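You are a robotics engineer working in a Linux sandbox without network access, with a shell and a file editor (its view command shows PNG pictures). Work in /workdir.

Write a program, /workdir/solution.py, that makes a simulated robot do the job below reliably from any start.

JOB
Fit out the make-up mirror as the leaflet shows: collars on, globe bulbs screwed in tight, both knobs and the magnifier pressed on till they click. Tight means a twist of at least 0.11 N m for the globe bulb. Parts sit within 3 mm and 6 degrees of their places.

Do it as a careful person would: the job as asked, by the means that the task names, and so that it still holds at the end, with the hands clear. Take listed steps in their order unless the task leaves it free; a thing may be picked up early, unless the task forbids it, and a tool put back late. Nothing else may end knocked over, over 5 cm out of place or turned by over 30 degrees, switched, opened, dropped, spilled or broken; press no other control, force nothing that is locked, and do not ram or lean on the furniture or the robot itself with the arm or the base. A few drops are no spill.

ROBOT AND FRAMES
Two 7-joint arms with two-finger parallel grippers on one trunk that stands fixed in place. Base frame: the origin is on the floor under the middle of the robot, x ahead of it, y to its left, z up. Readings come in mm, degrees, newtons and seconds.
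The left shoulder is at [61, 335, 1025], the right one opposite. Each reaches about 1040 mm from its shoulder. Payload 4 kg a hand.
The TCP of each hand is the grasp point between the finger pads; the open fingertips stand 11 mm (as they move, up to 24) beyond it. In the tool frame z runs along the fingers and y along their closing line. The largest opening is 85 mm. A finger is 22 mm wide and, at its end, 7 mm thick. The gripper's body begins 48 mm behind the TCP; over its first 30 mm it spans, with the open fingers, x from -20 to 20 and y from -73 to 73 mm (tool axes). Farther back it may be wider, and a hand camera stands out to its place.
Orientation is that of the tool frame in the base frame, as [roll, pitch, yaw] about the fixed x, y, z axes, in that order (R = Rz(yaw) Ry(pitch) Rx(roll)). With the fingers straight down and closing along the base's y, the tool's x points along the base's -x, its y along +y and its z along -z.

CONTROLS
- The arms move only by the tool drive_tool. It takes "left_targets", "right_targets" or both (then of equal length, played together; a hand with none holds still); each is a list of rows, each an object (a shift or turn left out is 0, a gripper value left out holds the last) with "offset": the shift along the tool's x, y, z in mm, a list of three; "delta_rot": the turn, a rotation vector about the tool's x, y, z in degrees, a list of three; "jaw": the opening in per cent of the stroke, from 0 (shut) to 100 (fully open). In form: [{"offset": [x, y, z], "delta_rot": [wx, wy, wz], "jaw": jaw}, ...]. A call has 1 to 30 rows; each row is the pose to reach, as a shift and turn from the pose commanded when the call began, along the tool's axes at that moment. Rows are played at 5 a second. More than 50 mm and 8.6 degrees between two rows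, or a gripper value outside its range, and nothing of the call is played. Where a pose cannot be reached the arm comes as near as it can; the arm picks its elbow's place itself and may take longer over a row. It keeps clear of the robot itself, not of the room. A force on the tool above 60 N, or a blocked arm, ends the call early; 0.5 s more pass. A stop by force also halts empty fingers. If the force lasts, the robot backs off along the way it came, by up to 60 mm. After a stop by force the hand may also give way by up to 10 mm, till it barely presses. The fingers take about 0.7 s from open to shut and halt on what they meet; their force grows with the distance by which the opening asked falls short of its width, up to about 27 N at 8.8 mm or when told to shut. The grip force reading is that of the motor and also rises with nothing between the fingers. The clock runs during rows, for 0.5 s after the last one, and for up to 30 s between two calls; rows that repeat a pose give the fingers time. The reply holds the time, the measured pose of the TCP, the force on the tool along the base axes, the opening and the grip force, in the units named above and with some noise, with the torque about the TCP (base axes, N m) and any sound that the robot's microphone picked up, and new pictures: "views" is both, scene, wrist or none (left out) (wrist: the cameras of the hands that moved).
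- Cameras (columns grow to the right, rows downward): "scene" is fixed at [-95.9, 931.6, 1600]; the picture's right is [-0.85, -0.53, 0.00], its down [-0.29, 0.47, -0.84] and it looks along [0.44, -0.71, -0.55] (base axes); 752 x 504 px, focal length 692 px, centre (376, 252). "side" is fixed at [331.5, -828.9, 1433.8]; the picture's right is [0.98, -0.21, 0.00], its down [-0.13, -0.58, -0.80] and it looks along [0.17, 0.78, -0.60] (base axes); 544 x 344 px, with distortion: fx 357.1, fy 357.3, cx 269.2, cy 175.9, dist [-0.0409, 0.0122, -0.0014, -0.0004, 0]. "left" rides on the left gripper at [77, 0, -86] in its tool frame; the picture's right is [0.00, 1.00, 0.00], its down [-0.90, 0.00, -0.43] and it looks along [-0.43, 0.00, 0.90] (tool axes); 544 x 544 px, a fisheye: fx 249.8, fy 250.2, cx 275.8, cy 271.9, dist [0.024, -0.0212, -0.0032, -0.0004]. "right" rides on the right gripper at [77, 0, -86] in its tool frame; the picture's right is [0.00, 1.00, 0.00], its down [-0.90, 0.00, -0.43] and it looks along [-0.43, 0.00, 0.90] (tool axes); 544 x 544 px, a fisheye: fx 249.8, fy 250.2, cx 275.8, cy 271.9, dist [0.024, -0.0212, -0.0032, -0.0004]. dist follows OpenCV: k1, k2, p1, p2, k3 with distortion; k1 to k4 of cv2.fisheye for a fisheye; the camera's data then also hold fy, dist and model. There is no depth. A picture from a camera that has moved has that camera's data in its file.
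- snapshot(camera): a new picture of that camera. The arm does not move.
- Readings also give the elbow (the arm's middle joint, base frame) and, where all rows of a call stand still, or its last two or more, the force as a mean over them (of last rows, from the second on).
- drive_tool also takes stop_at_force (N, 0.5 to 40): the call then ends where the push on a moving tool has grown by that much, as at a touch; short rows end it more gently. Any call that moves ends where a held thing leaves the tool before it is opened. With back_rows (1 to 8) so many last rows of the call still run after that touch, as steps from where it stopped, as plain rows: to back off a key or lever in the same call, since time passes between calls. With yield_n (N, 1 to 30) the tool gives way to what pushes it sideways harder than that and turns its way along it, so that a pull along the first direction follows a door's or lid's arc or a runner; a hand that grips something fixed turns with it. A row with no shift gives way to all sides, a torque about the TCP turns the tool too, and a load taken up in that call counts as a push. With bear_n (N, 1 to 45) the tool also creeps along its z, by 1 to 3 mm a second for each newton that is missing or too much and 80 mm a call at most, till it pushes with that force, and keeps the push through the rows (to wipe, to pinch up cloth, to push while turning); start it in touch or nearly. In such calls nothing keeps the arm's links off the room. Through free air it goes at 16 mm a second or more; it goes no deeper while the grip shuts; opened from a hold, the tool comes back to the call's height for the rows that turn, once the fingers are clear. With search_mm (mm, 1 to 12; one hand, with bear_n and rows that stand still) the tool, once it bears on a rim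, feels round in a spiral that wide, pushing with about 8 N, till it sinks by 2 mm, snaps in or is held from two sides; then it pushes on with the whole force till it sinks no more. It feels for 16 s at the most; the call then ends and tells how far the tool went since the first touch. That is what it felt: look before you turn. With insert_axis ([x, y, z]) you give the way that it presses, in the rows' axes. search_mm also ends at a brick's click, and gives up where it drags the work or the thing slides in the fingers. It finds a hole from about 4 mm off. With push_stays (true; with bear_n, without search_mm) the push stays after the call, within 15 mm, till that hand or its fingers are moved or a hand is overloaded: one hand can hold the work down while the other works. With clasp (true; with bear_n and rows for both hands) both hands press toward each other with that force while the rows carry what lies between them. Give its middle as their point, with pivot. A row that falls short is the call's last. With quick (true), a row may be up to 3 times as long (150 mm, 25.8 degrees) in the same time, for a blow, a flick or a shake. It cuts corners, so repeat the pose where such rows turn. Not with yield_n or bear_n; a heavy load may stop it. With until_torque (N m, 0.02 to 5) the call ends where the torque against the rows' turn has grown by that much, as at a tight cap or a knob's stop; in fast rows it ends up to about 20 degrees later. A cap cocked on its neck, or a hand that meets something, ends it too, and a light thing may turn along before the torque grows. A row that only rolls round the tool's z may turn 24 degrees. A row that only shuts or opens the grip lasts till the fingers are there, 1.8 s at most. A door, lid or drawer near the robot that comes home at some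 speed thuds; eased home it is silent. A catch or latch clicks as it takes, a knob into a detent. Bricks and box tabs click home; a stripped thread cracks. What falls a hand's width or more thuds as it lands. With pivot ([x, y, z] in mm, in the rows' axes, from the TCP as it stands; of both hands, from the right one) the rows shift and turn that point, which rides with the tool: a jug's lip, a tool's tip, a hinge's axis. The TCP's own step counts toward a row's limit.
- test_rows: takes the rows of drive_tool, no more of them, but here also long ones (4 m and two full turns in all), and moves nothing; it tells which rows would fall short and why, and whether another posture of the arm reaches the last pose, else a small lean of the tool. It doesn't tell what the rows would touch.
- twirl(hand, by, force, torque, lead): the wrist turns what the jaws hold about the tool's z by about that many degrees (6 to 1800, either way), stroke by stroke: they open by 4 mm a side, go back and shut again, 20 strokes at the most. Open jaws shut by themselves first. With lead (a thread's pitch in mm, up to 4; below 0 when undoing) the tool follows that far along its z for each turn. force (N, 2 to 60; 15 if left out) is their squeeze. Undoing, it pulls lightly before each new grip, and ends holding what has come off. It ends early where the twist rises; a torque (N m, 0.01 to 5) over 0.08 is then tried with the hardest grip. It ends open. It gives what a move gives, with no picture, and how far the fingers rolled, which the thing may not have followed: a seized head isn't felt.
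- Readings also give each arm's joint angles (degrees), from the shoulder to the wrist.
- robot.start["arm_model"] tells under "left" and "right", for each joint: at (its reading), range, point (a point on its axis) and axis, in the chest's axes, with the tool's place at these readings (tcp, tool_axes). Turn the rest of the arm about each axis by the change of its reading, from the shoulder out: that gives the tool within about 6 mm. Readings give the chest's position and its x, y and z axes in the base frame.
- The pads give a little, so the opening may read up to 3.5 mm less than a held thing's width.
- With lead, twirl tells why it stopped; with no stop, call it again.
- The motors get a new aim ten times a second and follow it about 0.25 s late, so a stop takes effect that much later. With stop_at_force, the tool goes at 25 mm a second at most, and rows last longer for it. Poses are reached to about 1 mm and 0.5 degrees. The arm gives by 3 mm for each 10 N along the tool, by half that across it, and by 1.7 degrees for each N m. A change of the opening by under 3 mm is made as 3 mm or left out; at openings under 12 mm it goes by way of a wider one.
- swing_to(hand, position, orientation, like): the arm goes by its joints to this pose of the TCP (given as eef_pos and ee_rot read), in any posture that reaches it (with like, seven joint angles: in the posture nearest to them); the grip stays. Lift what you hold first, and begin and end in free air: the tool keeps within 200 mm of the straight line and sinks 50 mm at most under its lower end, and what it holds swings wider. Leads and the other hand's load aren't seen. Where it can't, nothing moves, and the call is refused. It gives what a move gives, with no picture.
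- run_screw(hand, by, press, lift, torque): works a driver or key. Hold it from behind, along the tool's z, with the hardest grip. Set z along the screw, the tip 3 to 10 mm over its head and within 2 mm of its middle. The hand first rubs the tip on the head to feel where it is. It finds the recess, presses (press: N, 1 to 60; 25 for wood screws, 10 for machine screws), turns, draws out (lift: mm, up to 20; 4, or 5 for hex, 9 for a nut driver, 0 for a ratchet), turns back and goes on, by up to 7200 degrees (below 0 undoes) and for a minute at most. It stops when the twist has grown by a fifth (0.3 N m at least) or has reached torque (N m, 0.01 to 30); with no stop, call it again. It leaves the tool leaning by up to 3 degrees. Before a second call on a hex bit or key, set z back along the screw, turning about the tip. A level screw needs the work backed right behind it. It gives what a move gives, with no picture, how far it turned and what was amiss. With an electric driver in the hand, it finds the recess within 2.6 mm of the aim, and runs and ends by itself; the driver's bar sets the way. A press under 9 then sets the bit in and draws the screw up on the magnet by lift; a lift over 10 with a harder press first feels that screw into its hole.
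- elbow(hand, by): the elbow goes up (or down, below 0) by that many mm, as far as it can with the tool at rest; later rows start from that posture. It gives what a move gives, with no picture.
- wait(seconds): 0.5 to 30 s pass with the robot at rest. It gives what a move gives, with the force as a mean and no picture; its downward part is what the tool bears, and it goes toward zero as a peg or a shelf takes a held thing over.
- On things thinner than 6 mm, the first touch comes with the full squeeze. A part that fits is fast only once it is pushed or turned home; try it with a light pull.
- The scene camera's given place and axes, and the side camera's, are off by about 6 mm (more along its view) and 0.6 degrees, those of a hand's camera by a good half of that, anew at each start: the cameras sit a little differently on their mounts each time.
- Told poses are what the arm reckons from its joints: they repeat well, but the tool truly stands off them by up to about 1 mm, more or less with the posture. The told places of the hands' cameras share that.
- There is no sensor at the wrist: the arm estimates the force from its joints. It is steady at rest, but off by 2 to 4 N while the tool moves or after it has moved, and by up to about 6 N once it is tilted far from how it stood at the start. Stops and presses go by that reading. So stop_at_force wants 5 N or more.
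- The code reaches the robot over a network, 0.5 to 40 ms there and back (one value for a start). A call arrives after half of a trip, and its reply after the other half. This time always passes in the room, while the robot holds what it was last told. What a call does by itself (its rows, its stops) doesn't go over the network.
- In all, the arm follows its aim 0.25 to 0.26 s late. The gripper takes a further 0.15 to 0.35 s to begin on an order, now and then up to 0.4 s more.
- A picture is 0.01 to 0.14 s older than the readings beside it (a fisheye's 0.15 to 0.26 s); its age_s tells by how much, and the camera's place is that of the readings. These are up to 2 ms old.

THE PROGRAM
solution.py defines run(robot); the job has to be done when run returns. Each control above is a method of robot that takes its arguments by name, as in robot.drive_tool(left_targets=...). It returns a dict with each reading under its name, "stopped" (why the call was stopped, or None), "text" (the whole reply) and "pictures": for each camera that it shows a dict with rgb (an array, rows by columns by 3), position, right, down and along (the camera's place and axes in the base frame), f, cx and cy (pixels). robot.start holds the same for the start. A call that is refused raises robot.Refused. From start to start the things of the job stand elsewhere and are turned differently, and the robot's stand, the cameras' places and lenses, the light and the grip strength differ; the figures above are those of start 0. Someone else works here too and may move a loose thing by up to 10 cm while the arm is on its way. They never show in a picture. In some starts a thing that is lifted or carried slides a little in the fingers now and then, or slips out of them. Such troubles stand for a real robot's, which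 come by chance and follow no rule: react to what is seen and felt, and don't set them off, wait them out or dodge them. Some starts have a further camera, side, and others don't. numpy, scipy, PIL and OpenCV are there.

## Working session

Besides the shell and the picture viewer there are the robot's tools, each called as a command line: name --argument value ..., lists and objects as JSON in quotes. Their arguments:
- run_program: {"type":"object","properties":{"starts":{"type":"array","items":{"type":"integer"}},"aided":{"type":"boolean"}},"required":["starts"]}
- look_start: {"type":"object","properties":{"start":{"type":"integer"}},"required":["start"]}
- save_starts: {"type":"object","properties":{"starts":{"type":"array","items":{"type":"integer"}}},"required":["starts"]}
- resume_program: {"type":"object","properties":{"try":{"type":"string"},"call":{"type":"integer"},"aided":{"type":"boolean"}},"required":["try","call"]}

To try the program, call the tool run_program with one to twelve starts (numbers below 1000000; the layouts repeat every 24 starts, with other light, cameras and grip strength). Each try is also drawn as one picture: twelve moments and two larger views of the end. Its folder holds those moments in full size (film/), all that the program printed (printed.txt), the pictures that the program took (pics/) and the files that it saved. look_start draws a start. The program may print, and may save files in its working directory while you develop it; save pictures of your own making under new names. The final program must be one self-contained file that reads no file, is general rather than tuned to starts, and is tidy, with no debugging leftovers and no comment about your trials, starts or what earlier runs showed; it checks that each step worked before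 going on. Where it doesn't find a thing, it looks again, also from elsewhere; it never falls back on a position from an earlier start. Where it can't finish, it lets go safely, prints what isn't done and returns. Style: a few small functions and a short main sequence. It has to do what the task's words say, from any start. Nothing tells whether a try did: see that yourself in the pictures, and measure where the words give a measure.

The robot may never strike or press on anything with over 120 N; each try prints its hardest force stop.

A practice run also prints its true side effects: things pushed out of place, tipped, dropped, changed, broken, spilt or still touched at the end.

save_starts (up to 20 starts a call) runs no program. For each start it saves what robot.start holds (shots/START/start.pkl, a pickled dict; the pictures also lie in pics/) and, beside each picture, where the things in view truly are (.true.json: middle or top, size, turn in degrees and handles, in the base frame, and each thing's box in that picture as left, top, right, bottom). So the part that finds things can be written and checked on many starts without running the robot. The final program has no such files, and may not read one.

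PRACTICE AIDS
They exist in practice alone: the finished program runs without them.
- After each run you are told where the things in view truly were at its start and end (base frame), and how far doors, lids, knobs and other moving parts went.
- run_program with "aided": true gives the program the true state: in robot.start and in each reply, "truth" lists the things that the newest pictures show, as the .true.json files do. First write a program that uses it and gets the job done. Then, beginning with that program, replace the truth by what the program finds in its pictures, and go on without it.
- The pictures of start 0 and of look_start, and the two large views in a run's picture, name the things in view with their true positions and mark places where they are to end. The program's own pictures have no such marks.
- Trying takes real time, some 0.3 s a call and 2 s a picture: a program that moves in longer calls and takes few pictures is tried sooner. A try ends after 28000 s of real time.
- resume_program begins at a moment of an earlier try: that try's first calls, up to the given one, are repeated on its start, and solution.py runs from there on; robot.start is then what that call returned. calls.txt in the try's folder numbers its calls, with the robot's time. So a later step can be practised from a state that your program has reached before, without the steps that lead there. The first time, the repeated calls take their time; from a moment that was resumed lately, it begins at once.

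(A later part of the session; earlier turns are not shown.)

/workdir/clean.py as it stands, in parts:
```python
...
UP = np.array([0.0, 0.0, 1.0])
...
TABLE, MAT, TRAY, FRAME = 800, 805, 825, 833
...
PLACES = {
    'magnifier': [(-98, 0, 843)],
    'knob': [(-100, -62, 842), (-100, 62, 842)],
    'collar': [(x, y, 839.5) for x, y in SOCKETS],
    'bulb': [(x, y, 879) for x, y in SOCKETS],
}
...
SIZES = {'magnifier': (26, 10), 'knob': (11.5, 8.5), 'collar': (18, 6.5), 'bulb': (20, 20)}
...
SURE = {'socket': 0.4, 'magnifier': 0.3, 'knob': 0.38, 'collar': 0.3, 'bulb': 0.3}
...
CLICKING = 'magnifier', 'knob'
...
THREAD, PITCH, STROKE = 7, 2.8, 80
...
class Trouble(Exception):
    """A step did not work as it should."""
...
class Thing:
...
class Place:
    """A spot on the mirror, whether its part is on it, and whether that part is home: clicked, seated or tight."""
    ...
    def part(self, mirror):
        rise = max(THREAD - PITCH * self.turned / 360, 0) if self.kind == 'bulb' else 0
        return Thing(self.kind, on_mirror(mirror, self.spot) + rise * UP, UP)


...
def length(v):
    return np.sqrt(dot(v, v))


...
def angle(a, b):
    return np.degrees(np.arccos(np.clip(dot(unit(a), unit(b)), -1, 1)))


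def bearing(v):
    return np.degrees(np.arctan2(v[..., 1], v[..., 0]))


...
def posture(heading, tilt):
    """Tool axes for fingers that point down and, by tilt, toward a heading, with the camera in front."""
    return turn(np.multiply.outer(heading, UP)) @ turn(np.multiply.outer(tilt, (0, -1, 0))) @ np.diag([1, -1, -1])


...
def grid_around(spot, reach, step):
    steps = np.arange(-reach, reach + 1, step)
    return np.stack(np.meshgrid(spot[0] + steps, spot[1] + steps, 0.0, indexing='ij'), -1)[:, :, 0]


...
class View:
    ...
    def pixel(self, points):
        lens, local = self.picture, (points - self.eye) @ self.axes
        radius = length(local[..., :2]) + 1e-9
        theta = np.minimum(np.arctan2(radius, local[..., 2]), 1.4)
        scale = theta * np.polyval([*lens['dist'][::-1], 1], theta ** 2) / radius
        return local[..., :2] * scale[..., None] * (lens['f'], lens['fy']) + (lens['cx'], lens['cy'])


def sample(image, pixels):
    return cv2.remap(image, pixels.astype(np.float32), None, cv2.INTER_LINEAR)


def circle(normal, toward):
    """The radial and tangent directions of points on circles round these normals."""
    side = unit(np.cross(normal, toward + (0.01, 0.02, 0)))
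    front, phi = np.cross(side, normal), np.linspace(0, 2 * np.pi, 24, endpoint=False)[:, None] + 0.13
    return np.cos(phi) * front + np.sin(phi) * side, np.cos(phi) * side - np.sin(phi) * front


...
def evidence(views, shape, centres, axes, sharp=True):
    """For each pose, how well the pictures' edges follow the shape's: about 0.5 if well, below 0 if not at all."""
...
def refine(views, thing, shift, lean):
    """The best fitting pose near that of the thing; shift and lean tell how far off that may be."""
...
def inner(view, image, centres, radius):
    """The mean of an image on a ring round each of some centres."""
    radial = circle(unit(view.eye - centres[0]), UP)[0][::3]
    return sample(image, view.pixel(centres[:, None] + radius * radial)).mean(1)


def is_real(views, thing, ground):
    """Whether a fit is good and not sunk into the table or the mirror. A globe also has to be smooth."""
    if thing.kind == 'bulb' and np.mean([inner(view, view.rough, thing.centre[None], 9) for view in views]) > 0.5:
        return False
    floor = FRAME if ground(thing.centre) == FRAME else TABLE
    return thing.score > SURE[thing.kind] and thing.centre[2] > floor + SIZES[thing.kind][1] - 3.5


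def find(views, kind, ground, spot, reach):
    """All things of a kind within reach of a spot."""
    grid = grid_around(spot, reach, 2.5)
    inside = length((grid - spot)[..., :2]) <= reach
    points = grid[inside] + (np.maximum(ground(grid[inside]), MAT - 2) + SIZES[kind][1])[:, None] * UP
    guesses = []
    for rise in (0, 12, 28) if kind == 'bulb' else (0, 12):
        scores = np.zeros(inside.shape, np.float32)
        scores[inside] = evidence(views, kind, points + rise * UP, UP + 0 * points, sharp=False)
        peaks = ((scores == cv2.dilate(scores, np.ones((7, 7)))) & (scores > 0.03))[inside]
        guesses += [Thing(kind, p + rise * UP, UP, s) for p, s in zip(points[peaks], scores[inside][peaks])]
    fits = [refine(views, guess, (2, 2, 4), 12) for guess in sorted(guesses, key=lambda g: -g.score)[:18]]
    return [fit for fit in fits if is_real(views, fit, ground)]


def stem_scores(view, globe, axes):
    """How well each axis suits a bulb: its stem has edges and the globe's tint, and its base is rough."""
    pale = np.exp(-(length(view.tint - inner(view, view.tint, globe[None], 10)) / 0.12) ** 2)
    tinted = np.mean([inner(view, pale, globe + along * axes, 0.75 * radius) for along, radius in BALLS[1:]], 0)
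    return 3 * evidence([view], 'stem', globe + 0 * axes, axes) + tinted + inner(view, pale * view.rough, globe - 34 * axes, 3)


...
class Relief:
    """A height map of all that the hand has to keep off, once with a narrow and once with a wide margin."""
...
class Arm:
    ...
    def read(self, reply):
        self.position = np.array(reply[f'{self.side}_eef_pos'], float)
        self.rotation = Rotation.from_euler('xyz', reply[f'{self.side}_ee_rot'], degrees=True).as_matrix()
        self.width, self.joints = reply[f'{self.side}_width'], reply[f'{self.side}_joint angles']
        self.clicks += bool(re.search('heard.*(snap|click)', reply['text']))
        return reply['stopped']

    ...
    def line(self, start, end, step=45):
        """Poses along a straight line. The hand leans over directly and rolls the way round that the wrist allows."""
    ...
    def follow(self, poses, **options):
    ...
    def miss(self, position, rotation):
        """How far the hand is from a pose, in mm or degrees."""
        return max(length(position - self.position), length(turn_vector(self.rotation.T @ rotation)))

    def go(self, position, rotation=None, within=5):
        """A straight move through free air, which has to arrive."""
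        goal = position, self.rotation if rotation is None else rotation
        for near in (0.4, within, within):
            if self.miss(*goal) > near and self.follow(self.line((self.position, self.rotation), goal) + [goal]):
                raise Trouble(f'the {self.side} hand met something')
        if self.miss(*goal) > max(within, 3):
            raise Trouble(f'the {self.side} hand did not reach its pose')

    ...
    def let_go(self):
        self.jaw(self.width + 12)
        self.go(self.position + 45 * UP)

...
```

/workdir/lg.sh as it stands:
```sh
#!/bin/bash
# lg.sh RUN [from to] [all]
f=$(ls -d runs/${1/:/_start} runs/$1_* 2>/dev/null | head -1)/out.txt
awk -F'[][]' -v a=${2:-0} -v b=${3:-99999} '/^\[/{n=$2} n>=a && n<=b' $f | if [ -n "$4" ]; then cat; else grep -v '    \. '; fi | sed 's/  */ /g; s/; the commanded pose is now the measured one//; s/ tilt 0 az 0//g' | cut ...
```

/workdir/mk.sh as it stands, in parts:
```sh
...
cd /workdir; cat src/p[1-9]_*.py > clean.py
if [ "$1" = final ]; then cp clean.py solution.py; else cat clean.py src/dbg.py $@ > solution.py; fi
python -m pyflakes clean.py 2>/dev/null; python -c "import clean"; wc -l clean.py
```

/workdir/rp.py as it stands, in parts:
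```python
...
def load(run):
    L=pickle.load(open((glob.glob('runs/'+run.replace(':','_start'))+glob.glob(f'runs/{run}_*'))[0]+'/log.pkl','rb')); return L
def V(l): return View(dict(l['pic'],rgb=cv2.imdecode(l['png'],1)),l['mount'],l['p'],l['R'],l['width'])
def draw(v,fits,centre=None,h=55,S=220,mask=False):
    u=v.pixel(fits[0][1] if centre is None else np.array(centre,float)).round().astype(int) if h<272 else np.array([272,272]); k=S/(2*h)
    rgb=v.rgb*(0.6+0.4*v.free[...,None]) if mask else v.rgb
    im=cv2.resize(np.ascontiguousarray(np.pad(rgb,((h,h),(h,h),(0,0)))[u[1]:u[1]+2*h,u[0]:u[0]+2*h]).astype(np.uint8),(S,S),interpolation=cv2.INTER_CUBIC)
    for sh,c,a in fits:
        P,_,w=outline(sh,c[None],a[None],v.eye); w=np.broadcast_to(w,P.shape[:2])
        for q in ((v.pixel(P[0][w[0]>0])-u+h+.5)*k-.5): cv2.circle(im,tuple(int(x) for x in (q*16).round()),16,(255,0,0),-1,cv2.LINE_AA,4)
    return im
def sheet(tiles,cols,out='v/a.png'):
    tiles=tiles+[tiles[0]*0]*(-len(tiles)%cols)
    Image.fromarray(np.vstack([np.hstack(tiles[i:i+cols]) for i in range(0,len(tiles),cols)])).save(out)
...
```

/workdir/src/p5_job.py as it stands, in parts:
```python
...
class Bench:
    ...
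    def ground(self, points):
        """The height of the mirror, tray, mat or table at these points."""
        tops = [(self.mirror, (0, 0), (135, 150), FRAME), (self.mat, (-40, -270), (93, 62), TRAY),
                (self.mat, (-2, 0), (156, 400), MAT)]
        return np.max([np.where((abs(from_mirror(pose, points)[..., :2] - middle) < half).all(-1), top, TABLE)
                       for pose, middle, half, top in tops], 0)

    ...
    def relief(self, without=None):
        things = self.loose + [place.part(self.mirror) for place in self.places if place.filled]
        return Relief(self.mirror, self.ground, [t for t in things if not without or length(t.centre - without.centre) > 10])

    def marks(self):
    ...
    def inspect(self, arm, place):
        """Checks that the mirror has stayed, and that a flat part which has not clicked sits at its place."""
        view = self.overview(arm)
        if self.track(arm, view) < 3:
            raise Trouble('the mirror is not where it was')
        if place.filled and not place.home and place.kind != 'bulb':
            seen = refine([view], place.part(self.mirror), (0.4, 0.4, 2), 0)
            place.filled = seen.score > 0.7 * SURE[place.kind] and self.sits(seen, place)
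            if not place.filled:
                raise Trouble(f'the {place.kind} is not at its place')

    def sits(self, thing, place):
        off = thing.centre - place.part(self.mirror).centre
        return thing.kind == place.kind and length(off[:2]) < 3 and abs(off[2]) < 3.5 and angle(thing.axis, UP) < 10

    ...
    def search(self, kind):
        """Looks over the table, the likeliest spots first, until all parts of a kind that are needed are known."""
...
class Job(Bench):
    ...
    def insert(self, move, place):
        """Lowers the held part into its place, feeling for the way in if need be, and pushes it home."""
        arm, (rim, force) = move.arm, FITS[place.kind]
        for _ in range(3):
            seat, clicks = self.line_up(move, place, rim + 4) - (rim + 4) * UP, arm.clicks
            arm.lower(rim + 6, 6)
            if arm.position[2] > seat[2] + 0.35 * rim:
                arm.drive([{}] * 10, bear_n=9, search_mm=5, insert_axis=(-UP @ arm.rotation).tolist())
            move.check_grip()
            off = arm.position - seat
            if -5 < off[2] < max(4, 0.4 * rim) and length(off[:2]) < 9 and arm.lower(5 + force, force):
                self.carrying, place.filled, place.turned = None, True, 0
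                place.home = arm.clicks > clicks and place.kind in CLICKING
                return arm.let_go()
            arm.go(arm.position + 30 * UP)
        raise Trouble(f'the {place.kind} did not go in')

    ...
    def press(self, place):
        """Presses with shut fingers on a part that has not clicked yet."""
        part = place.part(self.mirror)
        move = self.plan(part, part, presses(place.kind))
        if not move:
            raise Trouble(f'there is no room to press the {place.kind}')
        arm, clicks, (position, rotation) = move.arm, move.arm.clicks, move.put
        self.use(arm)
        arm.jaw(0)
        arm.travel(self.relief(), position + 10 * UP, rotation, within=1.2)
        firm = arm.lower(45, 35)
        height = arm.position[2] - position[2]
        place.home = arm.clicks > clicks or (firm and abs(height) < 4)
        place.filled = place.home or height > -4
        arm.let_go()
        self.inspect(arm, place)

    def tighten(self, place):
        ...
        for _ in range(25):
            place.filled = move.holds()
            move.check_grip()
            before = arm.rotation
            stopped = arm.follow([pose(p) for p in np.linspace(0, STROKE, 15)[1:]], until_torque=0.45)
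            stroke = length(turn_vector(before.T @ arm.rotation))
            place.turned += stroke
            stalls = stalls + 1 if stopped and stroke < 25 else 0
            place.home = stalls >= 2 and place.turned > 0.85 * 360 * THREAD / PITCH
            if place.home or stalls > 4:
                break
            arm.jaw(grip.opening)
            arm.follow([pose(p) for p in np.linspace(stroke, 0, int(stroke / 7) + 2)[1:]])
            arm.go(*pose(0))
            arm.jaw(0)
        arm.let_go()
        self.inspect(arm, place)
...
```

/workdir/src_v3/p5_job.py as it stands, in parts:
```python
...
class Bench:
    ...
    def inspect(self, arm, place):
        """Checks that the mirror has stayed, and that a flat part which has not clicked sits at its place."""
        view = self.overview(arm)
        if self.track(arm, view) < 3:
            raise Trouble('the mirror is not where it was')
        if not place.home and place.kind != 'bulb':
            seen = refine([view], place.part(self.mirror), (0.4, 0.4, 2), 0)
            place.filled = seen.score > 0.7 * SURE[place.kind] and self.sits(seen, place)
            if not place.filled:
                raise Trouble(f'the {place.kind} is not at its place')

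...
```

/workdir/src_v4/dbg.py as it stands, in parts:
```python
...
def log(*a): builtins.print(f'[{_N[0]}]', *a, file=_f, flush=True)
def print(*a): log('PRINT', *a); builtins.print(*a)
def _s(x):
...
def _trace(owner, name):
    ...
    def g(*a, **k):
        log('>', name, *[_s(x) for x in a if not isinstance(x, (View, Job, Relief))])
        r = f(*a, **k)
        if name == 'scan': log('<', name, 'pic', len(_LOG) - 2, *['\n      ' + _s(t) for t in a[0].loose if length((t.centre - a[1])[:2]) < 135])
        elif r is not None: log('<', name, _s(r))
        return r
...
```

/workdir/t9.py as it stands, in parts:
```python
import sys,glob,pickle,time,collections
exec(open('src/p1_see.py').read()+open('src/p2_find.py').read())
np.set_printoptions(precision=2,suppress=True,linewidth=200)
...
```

```bash
cd /workdir; for d in runs/017_* runs/018_* runs/024_*; do grep -H 'refine slip' $d/out.txt | python -c "
import sys,re,numpy as np
for l in sys.stdin:
    m=np.array(re.search(r'moved \[(.*?)\]',l)[1].split(),float)
    if np.linalg.norm(m)>2.2: print(l[5:18],l.split('out.txt:')[1].strip()[:150])
"; done; for s in 016:2 017:34; do n=$(./lg.sh $s | grep -E 'TROUBLE .*(hand met something)' | head -1 | sed 's/^\[//; s/\].*//'); W=200 ./lg.sh $s $((n-3)) $n all | sed 's/ q \[[^]]*\]//'; done; grep -h 'refine slip' runs/024_*/out.txt | wc -l
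```

```text
018_start28/o [138]   refine slip  pic [22] <knob [581.1  98.4 855.1] tilt 6 az 27 s 0.41> moved [-1.6 -0.2 -3.4] 5.6 truth-seen [ 2.9 -0.4  2.9] tilt 0
018_start28/o [173]   refine slip  pic [27] <collar [776.3 146.  870.2] tilt 6 az 31 s 0.42> moved [-0.3 -0.2  2.4] 5.7 truth-seen [ 0.7  0.  -3.2] tilt 0
018_start28/o [206]   refine slip  pic [32] <collar [702.6 154.1 869.4] tilt 3 az -37 s 0.35> moved [-0.4 -0.1  2.2] 2.8 truth-seen [ 0.4 -0.1 -1.4] tilt 0
018_start28/o [239]   refine slip  pic [37] <collar [626.8 153.4 861.8] tilt 3 az -10 s 0.36> moved [-0.1  0.3  2.2] 3.4 truth-seen [ 0.2 -0.4 -0.8] tilt 0
018_start28/o [273]   refine slip  pic [42] <collar [781.  -74.3 868.8] tilt 4 az 144 s 0.40> moved [-0.1  0.2  2.5] 4.1 truth-seen [ 0.  -0.7 -2.8] tilt 0
018_start28/o [307]   refine slip  pic [47] <collar [706.2 -73.9 871.6] tilt 6 az -70 s 0.38> moved [0.1 0.3 4.8] 5.8 truth-seen [-0.2 -1.1 -3.6] tilt 0
018_start30/o [234]   refine slip  pic [39] <collar [678.2 102.5 870.7] tilt 3 az 32 s 0.38> moved [-0.6 -0.8  3.5] 3.0 truth-seen [-1.2  1.5 -3.7] tilt 0
018_start30/o [333]   refine slip  pic [54] <collar [ 685.7 -118.9  871.6] tilt 3 az -51 s 0.41> moved [-0.9  0.4  4.3] 2.7 truth-seen [-0.7  0.9 -4.6] tilt 0
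018_start30/o [365]   refine slip  pic [59] <collar [ 611.2 -120.5  870.4] tilt 6 az -62 s 0.37> moved [-0.3 -0.3  3.6] 6.3 truth-seen [-0.2  0.5 -2.4] tilt 0
018_start30/o [398]   refine slip  pic [64] <collar [ 539.4 -120.5  874.2] tilt 3 az -73 s 0.39> moved [ 0.3 -0.8  3.3] 2.9 truth-seen [-0.4  0.5 -2.2] tilt 1
018_start35/o [103]   refine slip  pic [17] <knob [566.7 -96.6 870.3] tilt 7 az -41 s 0.38> moved [-1.1  1.9 -2.1] 6.7 truth-seen [ 1.3 -1.4  0.7] tilt 1
018_start35/o [170]   refine slip  pic [27] <collar [726.4  51.9 870.3] tilt 3 az 0 s 0.39> moved [-0.6  0.2  3.1] 3.4 truth-seen [ 0.6  1.1 -2.3] tilt 0
018_start35/o [271]   refine slip  pic [42] <collar [ 736.2 -169.6  870.6] tilt 4 az 171 s 0.41> moved [-0.2  0.6  2.4] 4.4 truth-seen [ 0.8 -0.4 -2.6] tilt 0
018_start35/o [304]   refine slip  pic [47] <collar [ 659.  -168.6  872.7] tilt 2 az -29 s 0.41> moved [-0.7  0.8  4.6] 1.8 truth-seen [ 1.  -0.4 -3.7] tilt 1
018_start35/o [337]   refine slip  pic [52] <collar [ 585.6 -168.7  874.3] tilt 5 az -71 s 0.37> moved [-0.1  0.9  2.5] 4.9 truth-seen [ 0.4 -0.3 -1.3] tilt 0
018_start36/o [69]   refine slip  pic [12] <magnifier [491.9 -50.  861.8] tilt 2 az 146 s 0.45> moved [-0.6  1.  -3.9] 1.5 truth-seen [-0.9 -0.   0.2] tilt 0
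018_start36/o [238]   refine slip  pic [37] <collar [533.   61.1 860.5] tilt 4 az -86 s 0.36> moved [0.2 0.7 2.2] 3.7 truth-seen [-1.  -0.1 -0.5] tilt 1
018_start36/o [326]   refine slip  pic [52] <collar [ 688.2 -167.6  871.6] tilt 1 az 84 s 0.41> moved [-0.2  0.4  4.1] 1.2 truth-seen [-0.2 -0.4 -3.6] tilt 0
018_start36/o [359]   refine slip  pic [57] <collar [ 612.1 -168.4  871.4] tilt 4 az -63 s 0.37> moved [-0.5  0.9  4.3] 4.4 truth-seen [-0.1  0.4 -3.4] tilt 0
018_start36/o [392]   refine slip  pic [62] <collar [ 545.1 -163.5  876.3] tilt 5 az -41 s 0.38> moved [0.6 0.2 3.6] 4.7 truth-seen [-1.1  0.5 -2.3] tilt 0
018_start37/o [169]   refine slip  pic [27] <collar [775.9 144.6 871. ] tilt 5 az 30 s 0.42> moved [ 0.2 -0.7  3.5] 5.0 truth-seen [ 0.1  0.4 -3. ] tilt 0
018_start37/o [358]   refine slip  pic [57] <collar [706.3 -77.  864.9] tilt 9 az -32 s 0.40> moved [-0.7 -1.1 -2.7] 9.3 truth-seen [0.7 1.  3.1] tilt 1
018_start37/o [445]   refine slip  pic [72] <collar [635.7 -70.4 873.8] tilt 5 az -48 s 0.40> moved [ 0.2 -0.4  2.3] 4.7 truth-seen [-0.7  0.4 -1.8] tilt 1
018_start39/o [379]   refine slip  pic [62] <collar [ 736.1 -171.7  870.1] tilt 5 az 111 s 0.33> moved [-0.9 -0.1  2.9] 5.5 truth-seen [-0.1  2.7 -2.1] tilt 0
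018_start39/o [412]   refine slip  pic [67] <collar [ 662.7 -170.4  872. ] tilt 4 az -57 s 0.41> moved [-0.4  0.3  5.1] 4.3 truth-seen [ 0.3  1.4 -5. ] tilt 0
018_start39/o [445]   refine slip  pic [72] <collar [ 586.7 -170.9  874.5] tilt 4 az -62 s 0.38> moved [0.3 0.  3.1] 3.7 truth-seen [-0.7  1.9 -2.5] tilt 1
018_start40/o [301]   refine slip  pic [47] <collar [611.3 -70.9 868.1] tilt 3 az -70 s 0.36> moved [ 0.5 -0.3  2.4] 3.2 truth-seen [ 0.7  0.9 -2.1] tilt 0
018_start40/o [334]   refine slip  pic [52] <collar [532.5 -68.1 876.5] tilt 1 az 139 s 0.33> moved [-2.6  1.5  2.3] 1.2 truth-seen [ 0.5  1.1 -1.5] tilt 4
018_start41/o [103]   refine slip  pic [17] <knob [515.9   4.5 869.2] tilt 7 az -35 s 0.42> moved [-1.1  2.3 -4. ] 7.1 truth-seen [ 1.1 -2.5  2.8] tilt 1
018_start41/o [272]   refine slip  pic [42] <collar [680.9 -75.6 871.1] tilt 4 az -53 s 0.36> moved [-0.1  0.3  2.4] 3.8 truth-seen [ 0.1 -0.4 -3.1] tilt 1
018_start41/o [306]   refine slip  pic [47] <collar [612.  -69.9 870.7] tilt 4 az -98 s 0.37> moved [ 0.4 -0.7  2.9] 4.1 truth-seen [ 0.  -0.1 -1.7] tilt 1
018_start42/o [102]   refine slip  pic [17] <knob [574.3 -46.7 869.9] tilt 5 az -10 s 0.46> moved [-1.2  0.7 -2.7] 4.8 truth-seen [ 1.7 -0.3  2.1] tilt 0
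018_start42/o [169]   refine slip  pic [27] <collar [729.5 101.9 866.1] tilt 2 az 6 s 0.40> moved [ 1.2 -0.8  3.2] 2.4 truth-seen [-0.5  0.1 -3.1] tilt 0
018_start42/o [238]   refine slip  pic [37] <collar [577.7 103.2 861.4] tilt 3 az 26 s 0.36> moved [ 0.6 -0.5  2.2] 2.8 truth-seen [ 0.3  0.8 -1.4] tilt 0
018_start42/o [272]   refine slip  pic [42] <collar [ 730.8 -126.5  866.6] tilt 8 az -120 s 0.43> moved [-0.1 -0.   3.4] 7.8 truth-seen [ 1.2 -0.5 -2.6] tilt 0
018_start42/o [306]   refine slip  pic [47] <collar [ 661.1 -119.3  871.6] tilt 7 az -66 s 0.42> moved [-0.2  0.3  3.6] 6.6 truth-seen [ 0.9 -0.7 -3.6] tilt 1
018_start42/o [395]   refine slip  pic [62] <collar [ 585.1 -119.5  874.6] tilt 4 az -85 s 0.39> moved [ 0.6 -0.1  2.6] 4.0 truth-seen [-0.1  0.5 -2.6] tilt 0
018_start43/o [102]   refine slip  pic [17] <knob [617.8 -97.6 870.7] tilt 4 az 37 s 0.40> moved [-1.1  0.7 -3.3] 4.2 truth-seen [0.2 0.6 4.3] tilt 1
018_start43/o [169]   refine slip  pic [27] <collar [778.9  52.  870.2] tilt 3 az -14 s 0.42> moved [-0.3 -0.2  3.2] 2.9 truth-seen [ 0.1  1.  -3.2] tilt 0
018_start43/o [201]   refine slip  pic [32] <collar [703.7  52.  871.7] tilt 4 az 21 s 0.39> moved [ 0.2 -0.5  4.2] 4.3 truth-seen [-0.7  1.  -2.7] tilt 0
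018_start43/o [268]   refine slip  pic [42] <collar [ 786.7 -170.1  870.4] tilt 3 az 169 s 0.42> moved [-0.7  0.4  3. ] 2.9 truth-seen [ 0.3  0.1 -3.4] tilt 0
018_start43/o [301]   refine slip  pic [47] <collar [ 710.1 -170.5  872.7] tilt 1 az 129 s 0.40> moved [-0.9  0.4  5.5] 1.5 truth-seen [-0.1  0.5 -3.7] tilt 0
018_start43/o [334]   refine slip  pic [52] <collar [ 635.5 -170.3  875.8] tilt 2 az -17 s 0.38> moved [-0.7  0.3  4.3] 2.3 truth-seen [-0.5  1.3 -2.8] tilt 1
018_start46/o [71]   refine slip  pic [12] <magnifier [536.2  93.5 864. ] tilt 1 az 148 s 0.47> moved [-0.1  0.6 -2.7] 0.8 truth-seen [ 0.8 -0.5  1. ] tilt 0
018_start46/o [136]   refine slip  pic [22] <knob [527.2 124.1 854.2] tilt 4 az 14 s 0.47> moved [-2.  -0.1 -2.9] 3.8 truth-seen [2.8 0.9 1.8] tilt 0
018_start46/o [280]   refine slip  pic [44] <collar [730.7 -26.2 868.9] tilt 5 az -37 s 0.38> moved [0.2 0.5 3.7] 4.8 truth-seen [ 1.3  0.2 -3.9] tilt 1
018_start47/o [102]   refine slip  pic [17] <knob [ 546.5 -158.2  871.5] tilt 5 az 126 s 0.49> moved [ 0.2 -0.7 -2.1] 4.6 truth-seen [ 1.5 -0.8  1.5] tilt 3
018_start47/o [135]   refine slip  pic [22] <knob [543.2 -32.7 853.8] tilt 1 az -30 s 0.51> moved [-1.4  0.6 -1.7] 1.0 truth-seen [ 1.8 -0.3  1.2] tilt 2
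018_start47/o [178]   refine slip  pic [29] <collar [729.7  11.5 863.1] tilt 3 az -81 s 0.37> moved [-0.2 -0.1  3.8] 2.9 truth-seen [ 0.3 -0.5 -3.1] tilt 0
018_start47/o [279]   refine slip  pic [44] <collar [ 734.7 -217.4  869.9] tilt 2 az 93 s 0.42> moved [-0.9  0.2  3.4] 2.1 truth-seen [ 1.3 -1.6 -2.9] tilt 0
018_start47/o [312]   refine slip  pic [49] <collar [ 658.3 -218.1  869.8] tilt 2 az 147 s 0.39> moved [-0.9  0.5  3.7] 1.6 truth-seen [ 0.7 -0.9 -3.8] tilt 0
018_start47/o [345]   refine slip  pic [54] <collar [ 592.4 -214.6  873.3] tilt 3 az -33 s 0.35> moved [-0.  -0.4  3.3] 3.4 truth-seen [ 0.6 -0.4 -3.3] tilt 0
024_start216/ [239]   refine slip  pic [37] <collar [526.5 150.6 860.8] tilt 3 az -24 s 0.36> moved [ 0.7 -1.   1.9] 2.5
024_start216/ [273]   refine slip  pic [42] <collar [679.2 -76.3 871.1] tilt 5 az -44 s 0.38> moved [-1.1 -0.4  4.1] 5.0
024_start216/ [339]   refine slip  pic [52] <collar [534.5 -70.9 872.3] tilt 3 az -4 s 0.36> moved [-0.  -0.9  2.6] 2.8
024_start217/ [156]   refine slip  pic [27] <knob [623.4 -97.2 870.2] tilt 6 az -25 s 0.44> moved [-1.   0.7 -2.7] 5.9
024_start217/ [189]   refine slip  pic [32] <knob [580.4 -26.2 854.2] tilt 2 az 31 s 0.50> moved [-1.6 -0.2 -2.5] 2.3
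024_start217/ [242]   refine slip  pic [41] <collar [776.4  52.8 871. ] tilt 3 az -139 s 0.40> moved [-1.8  0.9  3.2] 2.5
024_start217/ [275]   refine slip  pic [46] <collar [703.   52.8 871.2] tilt 3 az 14 s 0.39> moved [-0.1 -0.1  3.2] 2.8
024_start217/ [342]   refine slip  pic [56] <collar [ 783.  -169.4  869. ] tilt 6 az -150 s 0.38> moved [-0.9  0.4  3. ] 5.8
024_start217/ [375]   refine slip  pic [61] <collar [ 707.7 -169.9  864.2] tilt 2 az 158 s 0.40> moved [-0.6  0.2 -4.1] 1.7
024_start217/ [409]   refine slip  pic [66] <collar [ 636.3 -169.4  875.2] tilt 3 az -50 s 0.34> moved [ 0.6 -0.4  3.1] 3.3
024_start218/ [104]   refine slip  pic [17] <knob [566.2 -89.9 870.9] tilt 4 az -59 s 0.45> moved [ 0.   0.8 -3.2] 4.4
024_start218/ [173]   refine slip  pic [27] <collar [726.7  59.6 871.3] tilt 5 az -1 s 0.39> moved [ 0.8 -0.3  2.9] 4.9
024_start218/ [274]   refine slip  pic [42] <collar [ 734.  -161.8  870.1] tilt 6 az -180 s 0.41> moved [0.7 0.3 3.3] 6.0
024_start218/ [307]   refine slip  pic [47] <collar [ 661.7 -162.1  870.4] tilt 3 az -77 s 0.34> moved [ 0.9 -0.   3.6] 3.0
024_start219/ [102]   refine slip  pic [17] <knob [615.4 -96.3 869.9] tilt 4 az -72 s 0.41> moved [-0.6  2.  -1.7] 3.5
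024_start219/ [169]   refine slip  pic [27] <collar [778.5  51.7 871. ] tilt 2 az -83 s 0.40> moved [ 0.1 -0.3  2.9] 2.1
024_start219/ [269]   refine slip  pic [42] <collar [ 786.  -169.5  871.2] tilt 3 az -168 s 0.38> moved [-0.5  0.3  3.2] 3.3
024_start219/ [302]   refine slip  pic [47] <collar [ 712.2 -169.9  871.5] tilt 4 az 82 s 0.38> moved [-0.6 -0.1  5. ] 4.4
024_start219/ [336]   refine slip  pic [52] <collar [ 635.1 -171.   873.8] tilt 3 az -64 s 0.35> moved [-0.1 -0.1  3.3] 2.7
024_start221/ [112]   refine slip  pic [19] <knob [566.7 -48.2 871.3] tilt 5 az 51 s 0.42> moved [-1.  -0.3 -2.2] 4.6
024_start221/ [246]   refine slip  pic [39] <collar [578.4 101.5 860.9] tilt 4 az 18 s 0.35> moved [-0.2 -0.9  2.4] 3.7
024_start221/ [279]   refine slip  pic [44] <collar [ 731.3 -126.9  871.7] tilt 6 az -177 s 0.38> moved [ 0.1 -0.1  4.4] 6.3
024_start221/ [312]   refine slip  pic [49] <collar [ 661.6 -119.8  871.5] tilt 6 az -48 s 0.37> moved [-0.6 -0.2  5.1] 6.2
024_start223/ [168]   refine slip  pic [27] <collar [774.8 144.1 870.4] tilt 5 az 11 s 0.39> moved [-0.1 -0.6  2.5] 5.4
024_start223/ [233]   refine slip  pic [37] <collar [627.9 151.2 861.4] tilt 3 az -34 s 0.37> moved [ 0.6 -0.3  2.2] 2.6
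024_start223/ [301]   refine slip  pic [47] <collar [705.  -76.6 871.9] tilt 5 az -54 s 0.40> moved [0.  0.1 2.9] 4.7
024_start223/ [334]   refine slip  pic [52] <collar [632.1 -70.7 874.9] tilt 3 az -23 s 0.39> moved [-0.2 -0.2  2.7] 2.5
024_start224/ [170]   refine slip  pic [27] <collar [678.1 103.7 870.5] tilt 4 az -72 s 0.36> moved [ 0.5 -0.1  3.4] 3.8
024_start224/ [269]   refine slip  pic [42] <collar [ 685.8 -118.5  871.4] tilt 4 az -49 s 0.41> moved [-0.2 -0.1  4.5] 3.8
024_start224/ [364]   refine slip  pic [59] <collar [ 610.  -118.1  867.5] tilt 5 az -62 s 0.37> moved [-0.7  0.5  3.9] 4.8
024_start224/ [396]   refine slip  pic [64] <collar [ 537.2 -119.8  873.4] tilt 3 az -58 s 0.41> moved [ 0.8 -0.9  2.7] 3.3
024_start225/ [103]   refine slip  pic [17] <knob [516.1  53.8 870.5] tilt 2 az 15 s 0.42> moved [-0.6  1.6 -3.2] 2.1
024_start225/ [179]   refine slip  pic [29] <collar [676.1 194.1 870.2] tilt 3 az 42 s 0.39> moved [ 0.5 -0.8  2.5] 3.2
024_start225/ [277]   refine slip  pic [44] <collar [681.8 -26.7 869.9] tilt 6 az -24 s 0.33> moved [-0.4 -0.9  3.2] 5.6
024_start226/ [171]   refine slip  pic [27] <collar [727.9  52.1 869.5] tilt 5 az -23 s 0.38> moved [-0.4 -0.6  3. ] 4.9
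024_start226/ [271]   refine slip  pic [42] <collar [ 734.8 -170.3  871.2] tilt 2 az 129 s 0.40> moved [-0.4 -0.4  3.4] 1.6
024_start226/ [304]   refine slip  pic [47] <collar [ 660.  -170.   869.2] tilt 3 az -39 s 0.39> moved [-0.5 -0.   3.1] 3.1
024_start230/ [181]   refine slip  pic [29] <collar [777.6  52.3 872.5] tilt 1 az -37 s 0.41> moved [-0.4 -0.3  5. ] 1.3
024_start230/ [214]   refine slip  pic [34] <collar [704.1  52.5 866.6] tilt 4 az -62 s 0.38> moved [ 0.5 -0.2  2.2] 4.2
024_start230/ [281]   refine slip  pic [44] <collar [ 786.8 -169.3  871.5] tilt 4 az -167 s 0.39> moved [-0.2  0.   4. ] 3.6
024_start230/ [314]   refine slip  pic [49] <collar [ 711.  -170.   871.3] tilt 3 az 168 s 0.41> moved [ 0.2 -0.4  3.2] 3.4
024_start230/ [405]   refine slip  pic [64] <collar [ 635.4 -170.5  874.5] tilt 2 az 3 s 0.39> moved [ 0.2 -0.8  3.7] 2.3
024_start236/ [186]   refine slip  pic [28] <collar [777.9 102.2 871.5] tilt 1 az 19 s 0.41> moved [-0.  -0.5  3.6] 1.2
024_start236/ [218]   refine slip  pic [33] <collar [703.2 101.9 867.3] tilt 3 az 31 s 0.39> moved [ 0.1 -0.5  4.1] 2.9
024_start236/ [252]   refine slip  pic [38] <collar [627.3 101.6 861.7] tilt 2 az -23 s 0.36> moved [-0.5 -1.   2.5] 2.0
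024_start236/ [284]   refine slip  pic [43] <collar [ 780.3 -125.3  867.6] tilt 2 az 137 s 0.39> moved [-2.   0.7  3.8] 2.1
024_start236/ [317]   refine slip  pic [48] <collar [ 712.3 -119.1  871.5] tilt 5 az -121 s 0.43> moved [-0.4  0.3  3.8] 5.3
024_start237/ [104]   refine slip  pic [17] <knob [615.5 -96.8 870.3] tilt 2 az 75 s 0.42> moved [-0.7  0.5 -2.7] 1.6
024_start237/ [180]   refine slip  pic [29] <collar [776.9  53.5 870.2] tilt 2 az -157 s 0.42> moved [-0.1  0.   3.6] 2.3
024_start237/ [213]   refine slip  pic [34] <collar [703.2  52.6 870.8] tilt 3 az 27 s 0.39> moved [ 0.5 -0.6  2.8] 3.2
024_start237/ [278]   refine slip  pic [44] <collar [ 785.3 -167.3  870.7] tilt 3 az 177 s 0.39> moved [-1.1  1.3  3.2] 3.1
024_start237/ [311]   refine slip  pic [49] <collar [ 708.7 -167.9  870.6] tilt 4 az -151 s 0.39> moved [-0.6  0.8  4.1] 4.1
024_start237/ [344]   refine slip  pic [54] <collar [ 636.2 -168.9  876.3] tilt 5 az -51 s 0.35> moved [ 0.  -0.2  3.5] 4.5
[212] . drive l 2 t 304.6 [687.4, 141.8, 856.3] w 48.3 F [ 1.1 -0.6 2.1] Mz -0.13
[213] . drive l 20 {'stop_at_force': 10} t 309.1 [687.7, 141.7, 831.7] w 48.3 F [-0.3 -0.1 0.7] Mz 0.04
[214] . drive l 1 t 310.8 [687.9, 141.9, 831.7] w 35.7 F [-0.5 -0.2 1.7] Mz 0.06
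[215] . drive l 3 t 312.1 [687.5, 141.7, 884.5] w 0.0 F [0.3 0.4 0.4] Mz -0.04 !! stopped in row 3 (left hand): the held thing left the tool
[215] TROUBLE the left hand met something
[215] > recover
[329] . drive l 2 t 459.7 [560.7, 201.0, 857.2] w 48.1 F [-1.1 0.5 -1. ] Mz -0.08
[330] . drive l 20 {'stop_at_force': 10} t 464.2 [560.6, 201.5, 831.8] w 48.1 F [-0.1 0. 0.3] Mz 0.06
[331] . drive l 1 t 466.1 [560.6, 201.4, 831.9] w 35.1 F [-0.6 0.1 -0.1] Mz -0.1
[332] . drive l 3 t 467.4 [561.0, 200.8, 888.4] w 0.0 F [-0.3 1. -0.6] Mz -0.22 !! stopped in row 3 (left hand): the held thing left the tool
[332] TROUBLE the left hand met something
[332] > recover collar(-55, -118)
[332] > free_hands
108
```

```bash
cd /workdir; grep -h 'refine inspect' runs/018_*/out.txt runs/024_*/out.txt | python -c "
import sys,re,numpy as np,collections
d=collections.defaultdict(list)
for l in sys.stdin: d[re.search(r'<(\w+)',l)[1]].append(float(re.search(r' s (\S+)>',l)[1]))
for k,v in d.items(): print(k,len(v),np.percentile(v,[0,2,10,50,100]))"
cat > e1.py <<'EOF'
from rp import *
import re
out=[]
for d in sorted(glob.glob('runs/024_*')+glob.glob('runs/018_*')):
    L=pickle.load(open(d+'/log.pkl','rb')); t=open(d+'/out.txt').read()
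    m=re.search(r'> inspect left magnifier.*?register \[(\d+)\] \[(.*?)\]',t,re.S)
    v=V(L[int(m[1])]); pose=np.array(m[2].split(),float)
    for sp in PLACES['collar']:
        p=Place('collar',sp); s=refine([v],p.part(pose),(0.4,0.4,2),0); out.append((s.score,s.centre[2]-839.5))
o=np.array(out); np.set_printoptions(precision=2); print(np.percentile(o[:,0],[0,50,90,99,100])); print(o[o[:,0]>0.19].T)
EOF
python e1.py
```

```text
collar 144 [0.32   0.3786 0.44   0.615  0.67  ]
magnifier 1 [0.48 0.48 0.48 0.48 0.48]
[0.14 0.24 0.3  0.34 0.35]
[[ 0.31  0.29  0.29  0.23  0.22  0.34  0.23  0.28  0.29  0.2   0.22  0.21  0.21  0.31  0.19  0.21  0.29  0.28  0.28  0.31  0.24  0.26  0.28  0.24  0.29  0.25  0.3   0.22  0.26  0.2   0.22  0.2
   0.26  0.23  0.22  0.26  0.28  0.25  0.2   0.19  0.21  0.21  0.29  0.3   0.3   0.32  0.19  0.21  0.25  0.19  0.25  0.26  0.19  0.26  0.29  0.29  0.26  0.24  0.21  0.31  0.26  0.24  0.24  0.24
   0.24  0.35  0.27  0.21  0.26  0.29  0.31  0.24  0.27  0.25  0.23  0.21  0.24  0.33  0.3   0.3   0.3   0.23  0.2   0.22  0.26  0.28  0.21  0.24  0.27  0.26  0.24  0.29  0.2   0.22  0.32  0.26
   0.28  0.21  0.24  0.2   0.23  0.22  0.22  0.27  0.26  0.22  0.27  0.3   0.27  0.19  0.26  0.21  0.23  0.22  0.23  0.25  0.22  0.26]
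 [-8.64 -9.27 -8.03  0.07  0.64 -9.27  1.    0.96 -8.13  1.51  0.64 -0.22  0.64 -8.84  0.64  0.71 -9.36 -9.44 -8.52 -8.85  1.02 -9.3  -9.08  0.04 -8.97 -8.08 -9.58  1.68  1.37  1.26  0.46  0.57
   0.94  0.82  1.44  0.29 -8.9   0.5   1.3   1.22  1.5   1.14 -8.98 -9.48 -8.45 -8.65  1.47  1.53 -8.93  0.84  1.22 -8.1   1.3   0.83 -9.31 -8.57  0.97  1.29  1.82 -8.12 -9.47  0.8   0.19  1.19
   1.48 -8.79 -9.63  0.46 -0.29 -8.94 -8.85 -9.61 -8.72 -7.92  0.92  1.41  1.01 -9.47 -9.24  0.54 -9.08  1.24  0.63  0.84  0.48 -7.82  1.22  1.07 -8.44 -8.15  0.44 -8.62  1.13  1.14 -9.33  1.27
  -8.61  0.63 -9.23  1.6   1.08 -0.22 -8.56 -9.32 -9.65  1.11 -9.07 -8.51 -9.79  0.75  1.23  0.66  1.77  0.94  0.84 -8.86  1.34 -7.56]]
```

```bash
cd /workdir; cat > e2.py <<'EOF'
from rp import *
import re
yes=[];no=[];loose=[]
def brass(v,c): return inner(v,v.tint[...,0]-v.tint[...,2],c[None]+5*UP,14.5)[0]
for d in sorted(glob.glob('runs/024_*')+glob.glob('runs/018_*')):
    L=pickle.load(open(d+'/log.pkl','rb')); t=open(d+'/out.txt').read()
    m=re.search(r'> inspect left magnifier.*?register \[(\d+)\] \[(.*?)\]',t,re.S)
    v=V(L[int(m[1])]); pose=np.array(m[2].split(),float)
    no.append([brass(v,Place('collar',sp).part(pose).centre) for sp in PLACES['collar']])
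    yes.append([brass(V(L[int(i)]),np.array(c.split(),float)) for i,c in re.findall(r'refine inspect  pic \[(\d+)\] <collar \[(.*?)\]',t)])
    for l in L[:60]:
        f=[c for k,c,a in l['fits'] if k=='collar' and c[2]<820]
        if f: v=V(l); loose+=[brass(v,c) for c in f]
np.set_printoptions(precision=2)
for n,x in (('bare',np.ravel(no)),('seated',np.ravel(yes)),('loose',loose)): print(n,len(x),np.percentile(x,[0,1,10,50,90,99,100]))
EOF
python e2.py
```

```text
bare 144 [-0.21 -0.2  -0.15 -0.07 -0.02  0.04  0.04]
seated 144 [-0.02  0.06  0.11  0.62  0.82  0.9   0.94]
loose 1716 [-0.36  0.09  0.25  0.68  0.92  1.01  1.07]
```

```bash
cd /workdir; cat > e2.py <<'EOF'
from rp import *
import re
yes=[];no=[];loose=[];T=[]
def brass(v,c):
    out=[]
    for r,z in ((14.5,6),(17.9,0)):
        x=sample(v.tint[...,0]-v.tint[...,2],v.pixel(c+z*UP+r*circle(UP,UP)[0][None]))[0]
        out+=[x.mean(),np.percentile(x,75)]
    return out
for d in sorted(glob.glob('runs/024_*')+glob.glob('runs/018_*')):
    L=pickle.load(open(d+'/log.pkl','rb')); t=open(d+'/out.txt').read()
    m=re.search(r'> inspect left magnifier.*?register \[(\d+)\] \[(.*?)\]',t,re.S)
    v=V(L[int(m[1])]); pose=np.array(m[2].split(),float)
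    no+=[brass(v,Place('collar',sp).part(pose).centre) for sp in PLACES['collar']]
    for i,c in re.findall(r'refine inspect  pic \[(\d+)\] <collar \[(.*?)\]',t):
        v=V(L[int(i)]); c=np.array(c.split(),float); yes.append(brass(v,c)); T.append((yes[-1][0],d,draw(v,[],c,h=28,S=140)))
np.set_printoptions(precision=2)
for n,x in (('bare',no),('seated',yes)): print(n,len(x),np.percentile(x,[0,1,10,50,90,99,100],axis=0).T)
T.sort(key=lambda t:t[0]); print([t[1][5:] for t in T[:16]]); sheet([t[2] for t in T[:16]]+[t[2] for t in T[70:78]],8)
EOF
python e2.py
```

```text
bare 144 [[-0.22 -0.22 -0.16 -0.07 -0.02  0.03  0.04]
 [-0.2  -0.19 -0.13 -0.05  0.    0.06  0.07]
 [-0.21 -0.2  -0.14 -0.06 -0.01  0.04  0.05]
 [-0.2  -0.19 -0.12 -0.04  0.    0.06  0.07]]
seated 144 [[-0.09 -0.    0.05  0.67  0.86  0.94  0.98]
 [-0.06  0.01  0.07  0.77  0.95  1.02  1.04]
 [ 0.07  0.15  0.24  0.44  0.52  0.6   0.62]
 [ 0.22  0.28  0.4   0.57  0.68  0.77  0.82]]
['018_start39', '024_start221', '024_start223', '018_start36', '018_start40', '024_start216', '018_start46', '018_start30', '024_start218', '024_start225', '018_start47', '024_start236', '018_start43', '024_start224', '018_start42', '018_start41']
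```

View /workdir/v/a.png

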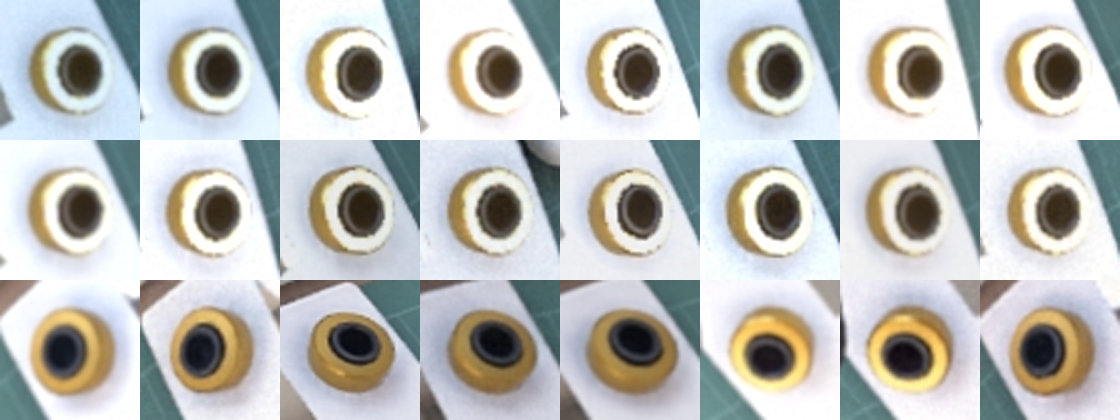

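```bash
cd /workdir; python - <<'EOF'
s=open('e2.py').read()
a=s.index('def brass'); b=s.index('for d in sorted')
s=s[:a]+'''def brass(v,c):
    out=[]
    for r0 in (15,16.5,17.5):
        side,around=sample(v.tint[...,0]-v.tint[...,2],v.pixel(c+np.multiply.outer((r0,26),circle(UP,UP)[0])))
        out+=[np.percentile(side,80)-np.median(around),side.max()-np.median(around)]
    return out
'''+s[b:s.index('T.sort')]
open('e2.py','w').write(s)
EOF
python e2.py
```

```text
bare 144 [[-0.06 -0.05 -0.03 -0.01  0.01  0.02  0.04]
 [-0.04 -0.03 -0.    0.04  0.07  0.09  0.1 ]
 [-0.05 -0.05 -0.03 -0.    0.01  0.02  0.05]
 [-0.04 -0.03 -0.01  0.04  0.06  0.08  0.09]
 [-0.04 -0.04 -0.02 -0.    0.01  0.02  0.05]
 [-0.03 -0.02 -0.01  0.03  0.06  0.07  0.08]]
seated 144 [[0.3  0.34 0.48 0.86 0.95 1.   1.01]
 [0.49 0.56 0.71 0.93 1.01 1.06 1.07]
 [0.52 0.54 0.61 0.77 0.85 0.91 0.94]
 [0.7  0.71 0.76 0.85 0.93 0.98 0.99]
 [0.49 0.53 0.57 0.69 0.8  0.85 0.9 ]
 [0.62 0.67 0.7  0.78 0.86 0.93 0.95]]
```

```bash
cd /workdir; python - <<'EOF'
p='src/p2_find.py'; s=open(p).read()
a=s.index('def is_real'); b=s.index('def find(')
s=s[:a]+'''def brassiness(view, centre):
    """How much yellower a collar's side is than what lies round it."""
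    pixels = view.pixel(centre + np.multiply.outer((16.5, 26), circle(UP, UP)[0]))
    side, around = sample(view.tint[..., 0] - view.tint[..., 2], pixels)
    return np.percentile(side, 80) - np.median(around)


def is_real(views, thing, ground, share=1):
    """Whether a fit is good and not sunk in. A globe has to be smooth, and a collar on the mirror has to be brass."""
    floor = FRAME if ground(thing.centre) == FRAME else TABLE
    if thing.kind == 'bulb' and np.mean([inner(view, view.rough, thing.centre[None], 9) for view in views]) > 0.5:
        return False
    if thing.kind == 'collar' and floor == FRAME and max(brassiness(view, thing.centre) for view in views) < 0.25:
        return False
    return thing.score > share * SURE[thing.kind] and thing.centre[2] > floor + SIZES[thing.kind][1] - 3.5


'''+s[b:]
s=s.replace('''    return 3 * evidence([view], 'stem', globe + 0 * axes, axes) + tinted + inner(view, pale * view.rough, globe - 34 * axes, 3)
''','''    threaded = inner(view, pale * view.rough, globe - 34 * axes, 3)
    return 3 * evidence([view], 'stem', globe + 0 * axes, axes) + tinted + threaded
''')
open(p,'w').write(s)

p='src/p5_job.py'; s=open(p).read()
s=s.replace('''        return Relief(self.mirror, self.ground, [t for t in things if not without or length(t.centre - without.centre) > 10])
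''','''        others = [thing for thing in things if not without or length(thing.centre - without.centre) > 10]
        return Relief(self.mirror, self.ground, others)
''')
s=s.replace('''        if place.filled and not place.home and place.kind != 'bulb':
            seen = refine([view], place.part(self.mirror), (0.4, 0.4, 2), 0)
            place.filled = seen.score > 0.7 * SURE[place.kind] and self.sits(seen, place)
''','''        if not place.home and place.kind != 'bulb':
            seen = refine([view], place.part(self.mirror), (0.4, 0.4, 2), 0)
            place.filled = is_real([view], seen, self.ground, 0.7) and self.sits(seen, place)
''')
s=s.replace('''                self.carrying, place.filled, place.turned = None, True, 0
                place.home = arm.clicks > clicks and place.kind in CLICKING
''','''                place.home = arm.clicks > clicks and place.kind in CLICKING
                self.carrying, place.filled, place.turned = None, place.home or place.kind == 'bulb', 0
''')
s=s.replace('''        place.home = arm.clicks > clicks or (firm and abs(height) < 4)
        place.filled = place.home or height > -4
        arm.let_go()
        self.inspect(arm, place)
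''','''        place.filled = place.home = arm.clicks > clicks or (firm and abs(height) < 4)
        arm.let_go()
        self.inspect(arm, place)
''')
s=s.replace("place.turned > 0.85 * 360 * THREAD / PITCH","place.turned > 0.95 * 360 * THREAD / PITCH")
open(p,'w').write(s)

p='src/p4_arm.py'; s=open(p).read()
s=s.replace('''            if self.miss(*goal) > near and self.follow(self.line((self.position, self.rotation), goal) + [goal]):
                raise Trouble(f'the {self.side} hand met something')
''','''            stopped = self.miss(*goal) > near and self.follow(self.line((self.position, self.rotation), goal) + [goal])
            if stopped:
                raise Trouble(f'the {self.side} hand was stopped ({stopped})')
''')
open(p,'w').write(s)
p='src/dbg.py'; s=open(p).read()
s=s.replace("        elif r is not None: log('<', name, _s(r))","        elif name == 'tighten': log('< tighten turned', round(a[1].turned), a[1].home)\n        elif r is not None: log('<', name, _s(r))")
open(p,'w').write(s)
EOF
./mk.sh; awk 'length>120{print FILENAME": "FNR}' clean.py
cat > e3.py <<'EOF'
from rp import *
import re
C=[('24',39,'knob',(536,267,816)),('38',21,'knob',(636,282,816)),('46',26,'knob',(530,437,816)),('48',31,'knob',(619,284,816)),('30',86,'collar',(596,146,823)),('29',59,'collar',(727,135,823)),('29',119,'collar',(708,102,849))]
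AX=[-posture(h,-t)[:,2] for t in (45,90) for h in range(0,360,30)]
T=[]
for s,i,k,c in C:
    L=load('023:'+s); vs=[V(L[i]),V(L[i+1])]; c=np.array(c,float); t0=time.time()
    g=grid_around(c,100,2.5).reshape(-1,3); G=[]
    for a in AX:
        z=(833 if c[2]>840 else 803)+SIZES[k][0]*length(a[:2])+SIZES[k][1]*a[2]
        sc=evidence(vs,k,g+z*UP,a+0*g,sharp=False); j=sc.argmax(); G.append(Thing(k,g[j]+z*UP,a,sc[j]))
    F=sorted([refine(vs,x,(2,2,3),12) for x in G],key=lambda x:-x.score)
    tr=min(L[i]['truth'],key=lambda t:length(np.array(t['centre'])-c))
    print(s,k,tr['centre'],tr['tilt'],round(time.time()-t0,1))
    for x in F[:1]+[x for x in F if length(x.centre-c)<8][:4]: print('   ',x.centre,'tilt %.0f az %.0f s %.2f'%(angle(x.axis,UP),bearing(x.axis),x.score))
    n=[x for x in F if length(x.centre-c)<8] or F
    T+=[draw(v,[(k,n[0].centre,n[0].axis)],c,h=30,S=180) for v in vs]
sheet(T,7 if 0 else 8)
EOF
python e3.py
```

```text
1027 clean.py
24 knob [536.0, 267.0, 816.0] 90 3.8
    [459.  205.1 801. ] tilt 88 az 178 s 0.47
38 knob [636.0, 282.0, 816.0] 90 4.1
    [557.9 193.  816.7] tilt 100 az -179 s 0.29
46 knob [530.0, 437.0, 816.0] 90 3.8
    [505.6 338.8 817.8] tilt 96 az -180 s 0.46
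    [530.3 435.3 816.2] tilt 90 az -101 s 0.42
    [530.3 435.2 816.2] tilt 90 az -101 s 0.42
    [529.9 434.7 816.8] tilt 90 az -96 s 0.41
    [529.5 435.7 816.4] tilt 158 az 120 s 0.38
48 knob [619.0, 284.0, 816.0] 90 3.9
    [583.5 235.9 818. ] tilt 39 az 31 s 0.39
    [619.6 286.1 814.4] tilt 89 az -118 s 0.38
    [618.2 289.  814.8] tilt 86 az 152 s 0.29
30 collar [596.0, 146.0, 823.0] 90 5.8
    [663.9 247.3 810.5] tilt 1 az 116 s 0.68
29 collar [727.0, 135.0, 823.0] 53 5.2
    [622.2 194.5 812. ] tilt 2 az 140 s 0.67
    [727.  135.2 823.1] tilt 52 az 92 s 0.42
    [727.  135.2 823.1] tilt 52 az 92 s 0.42
    [727.7 137.5 820.6] tilt 73 az -110 s 0.20
29 collar [708.0, 102.0, 849.0] 38 5.4
    [613.4  80.1 848.1] tilt 89 az 51 s 0.28
```

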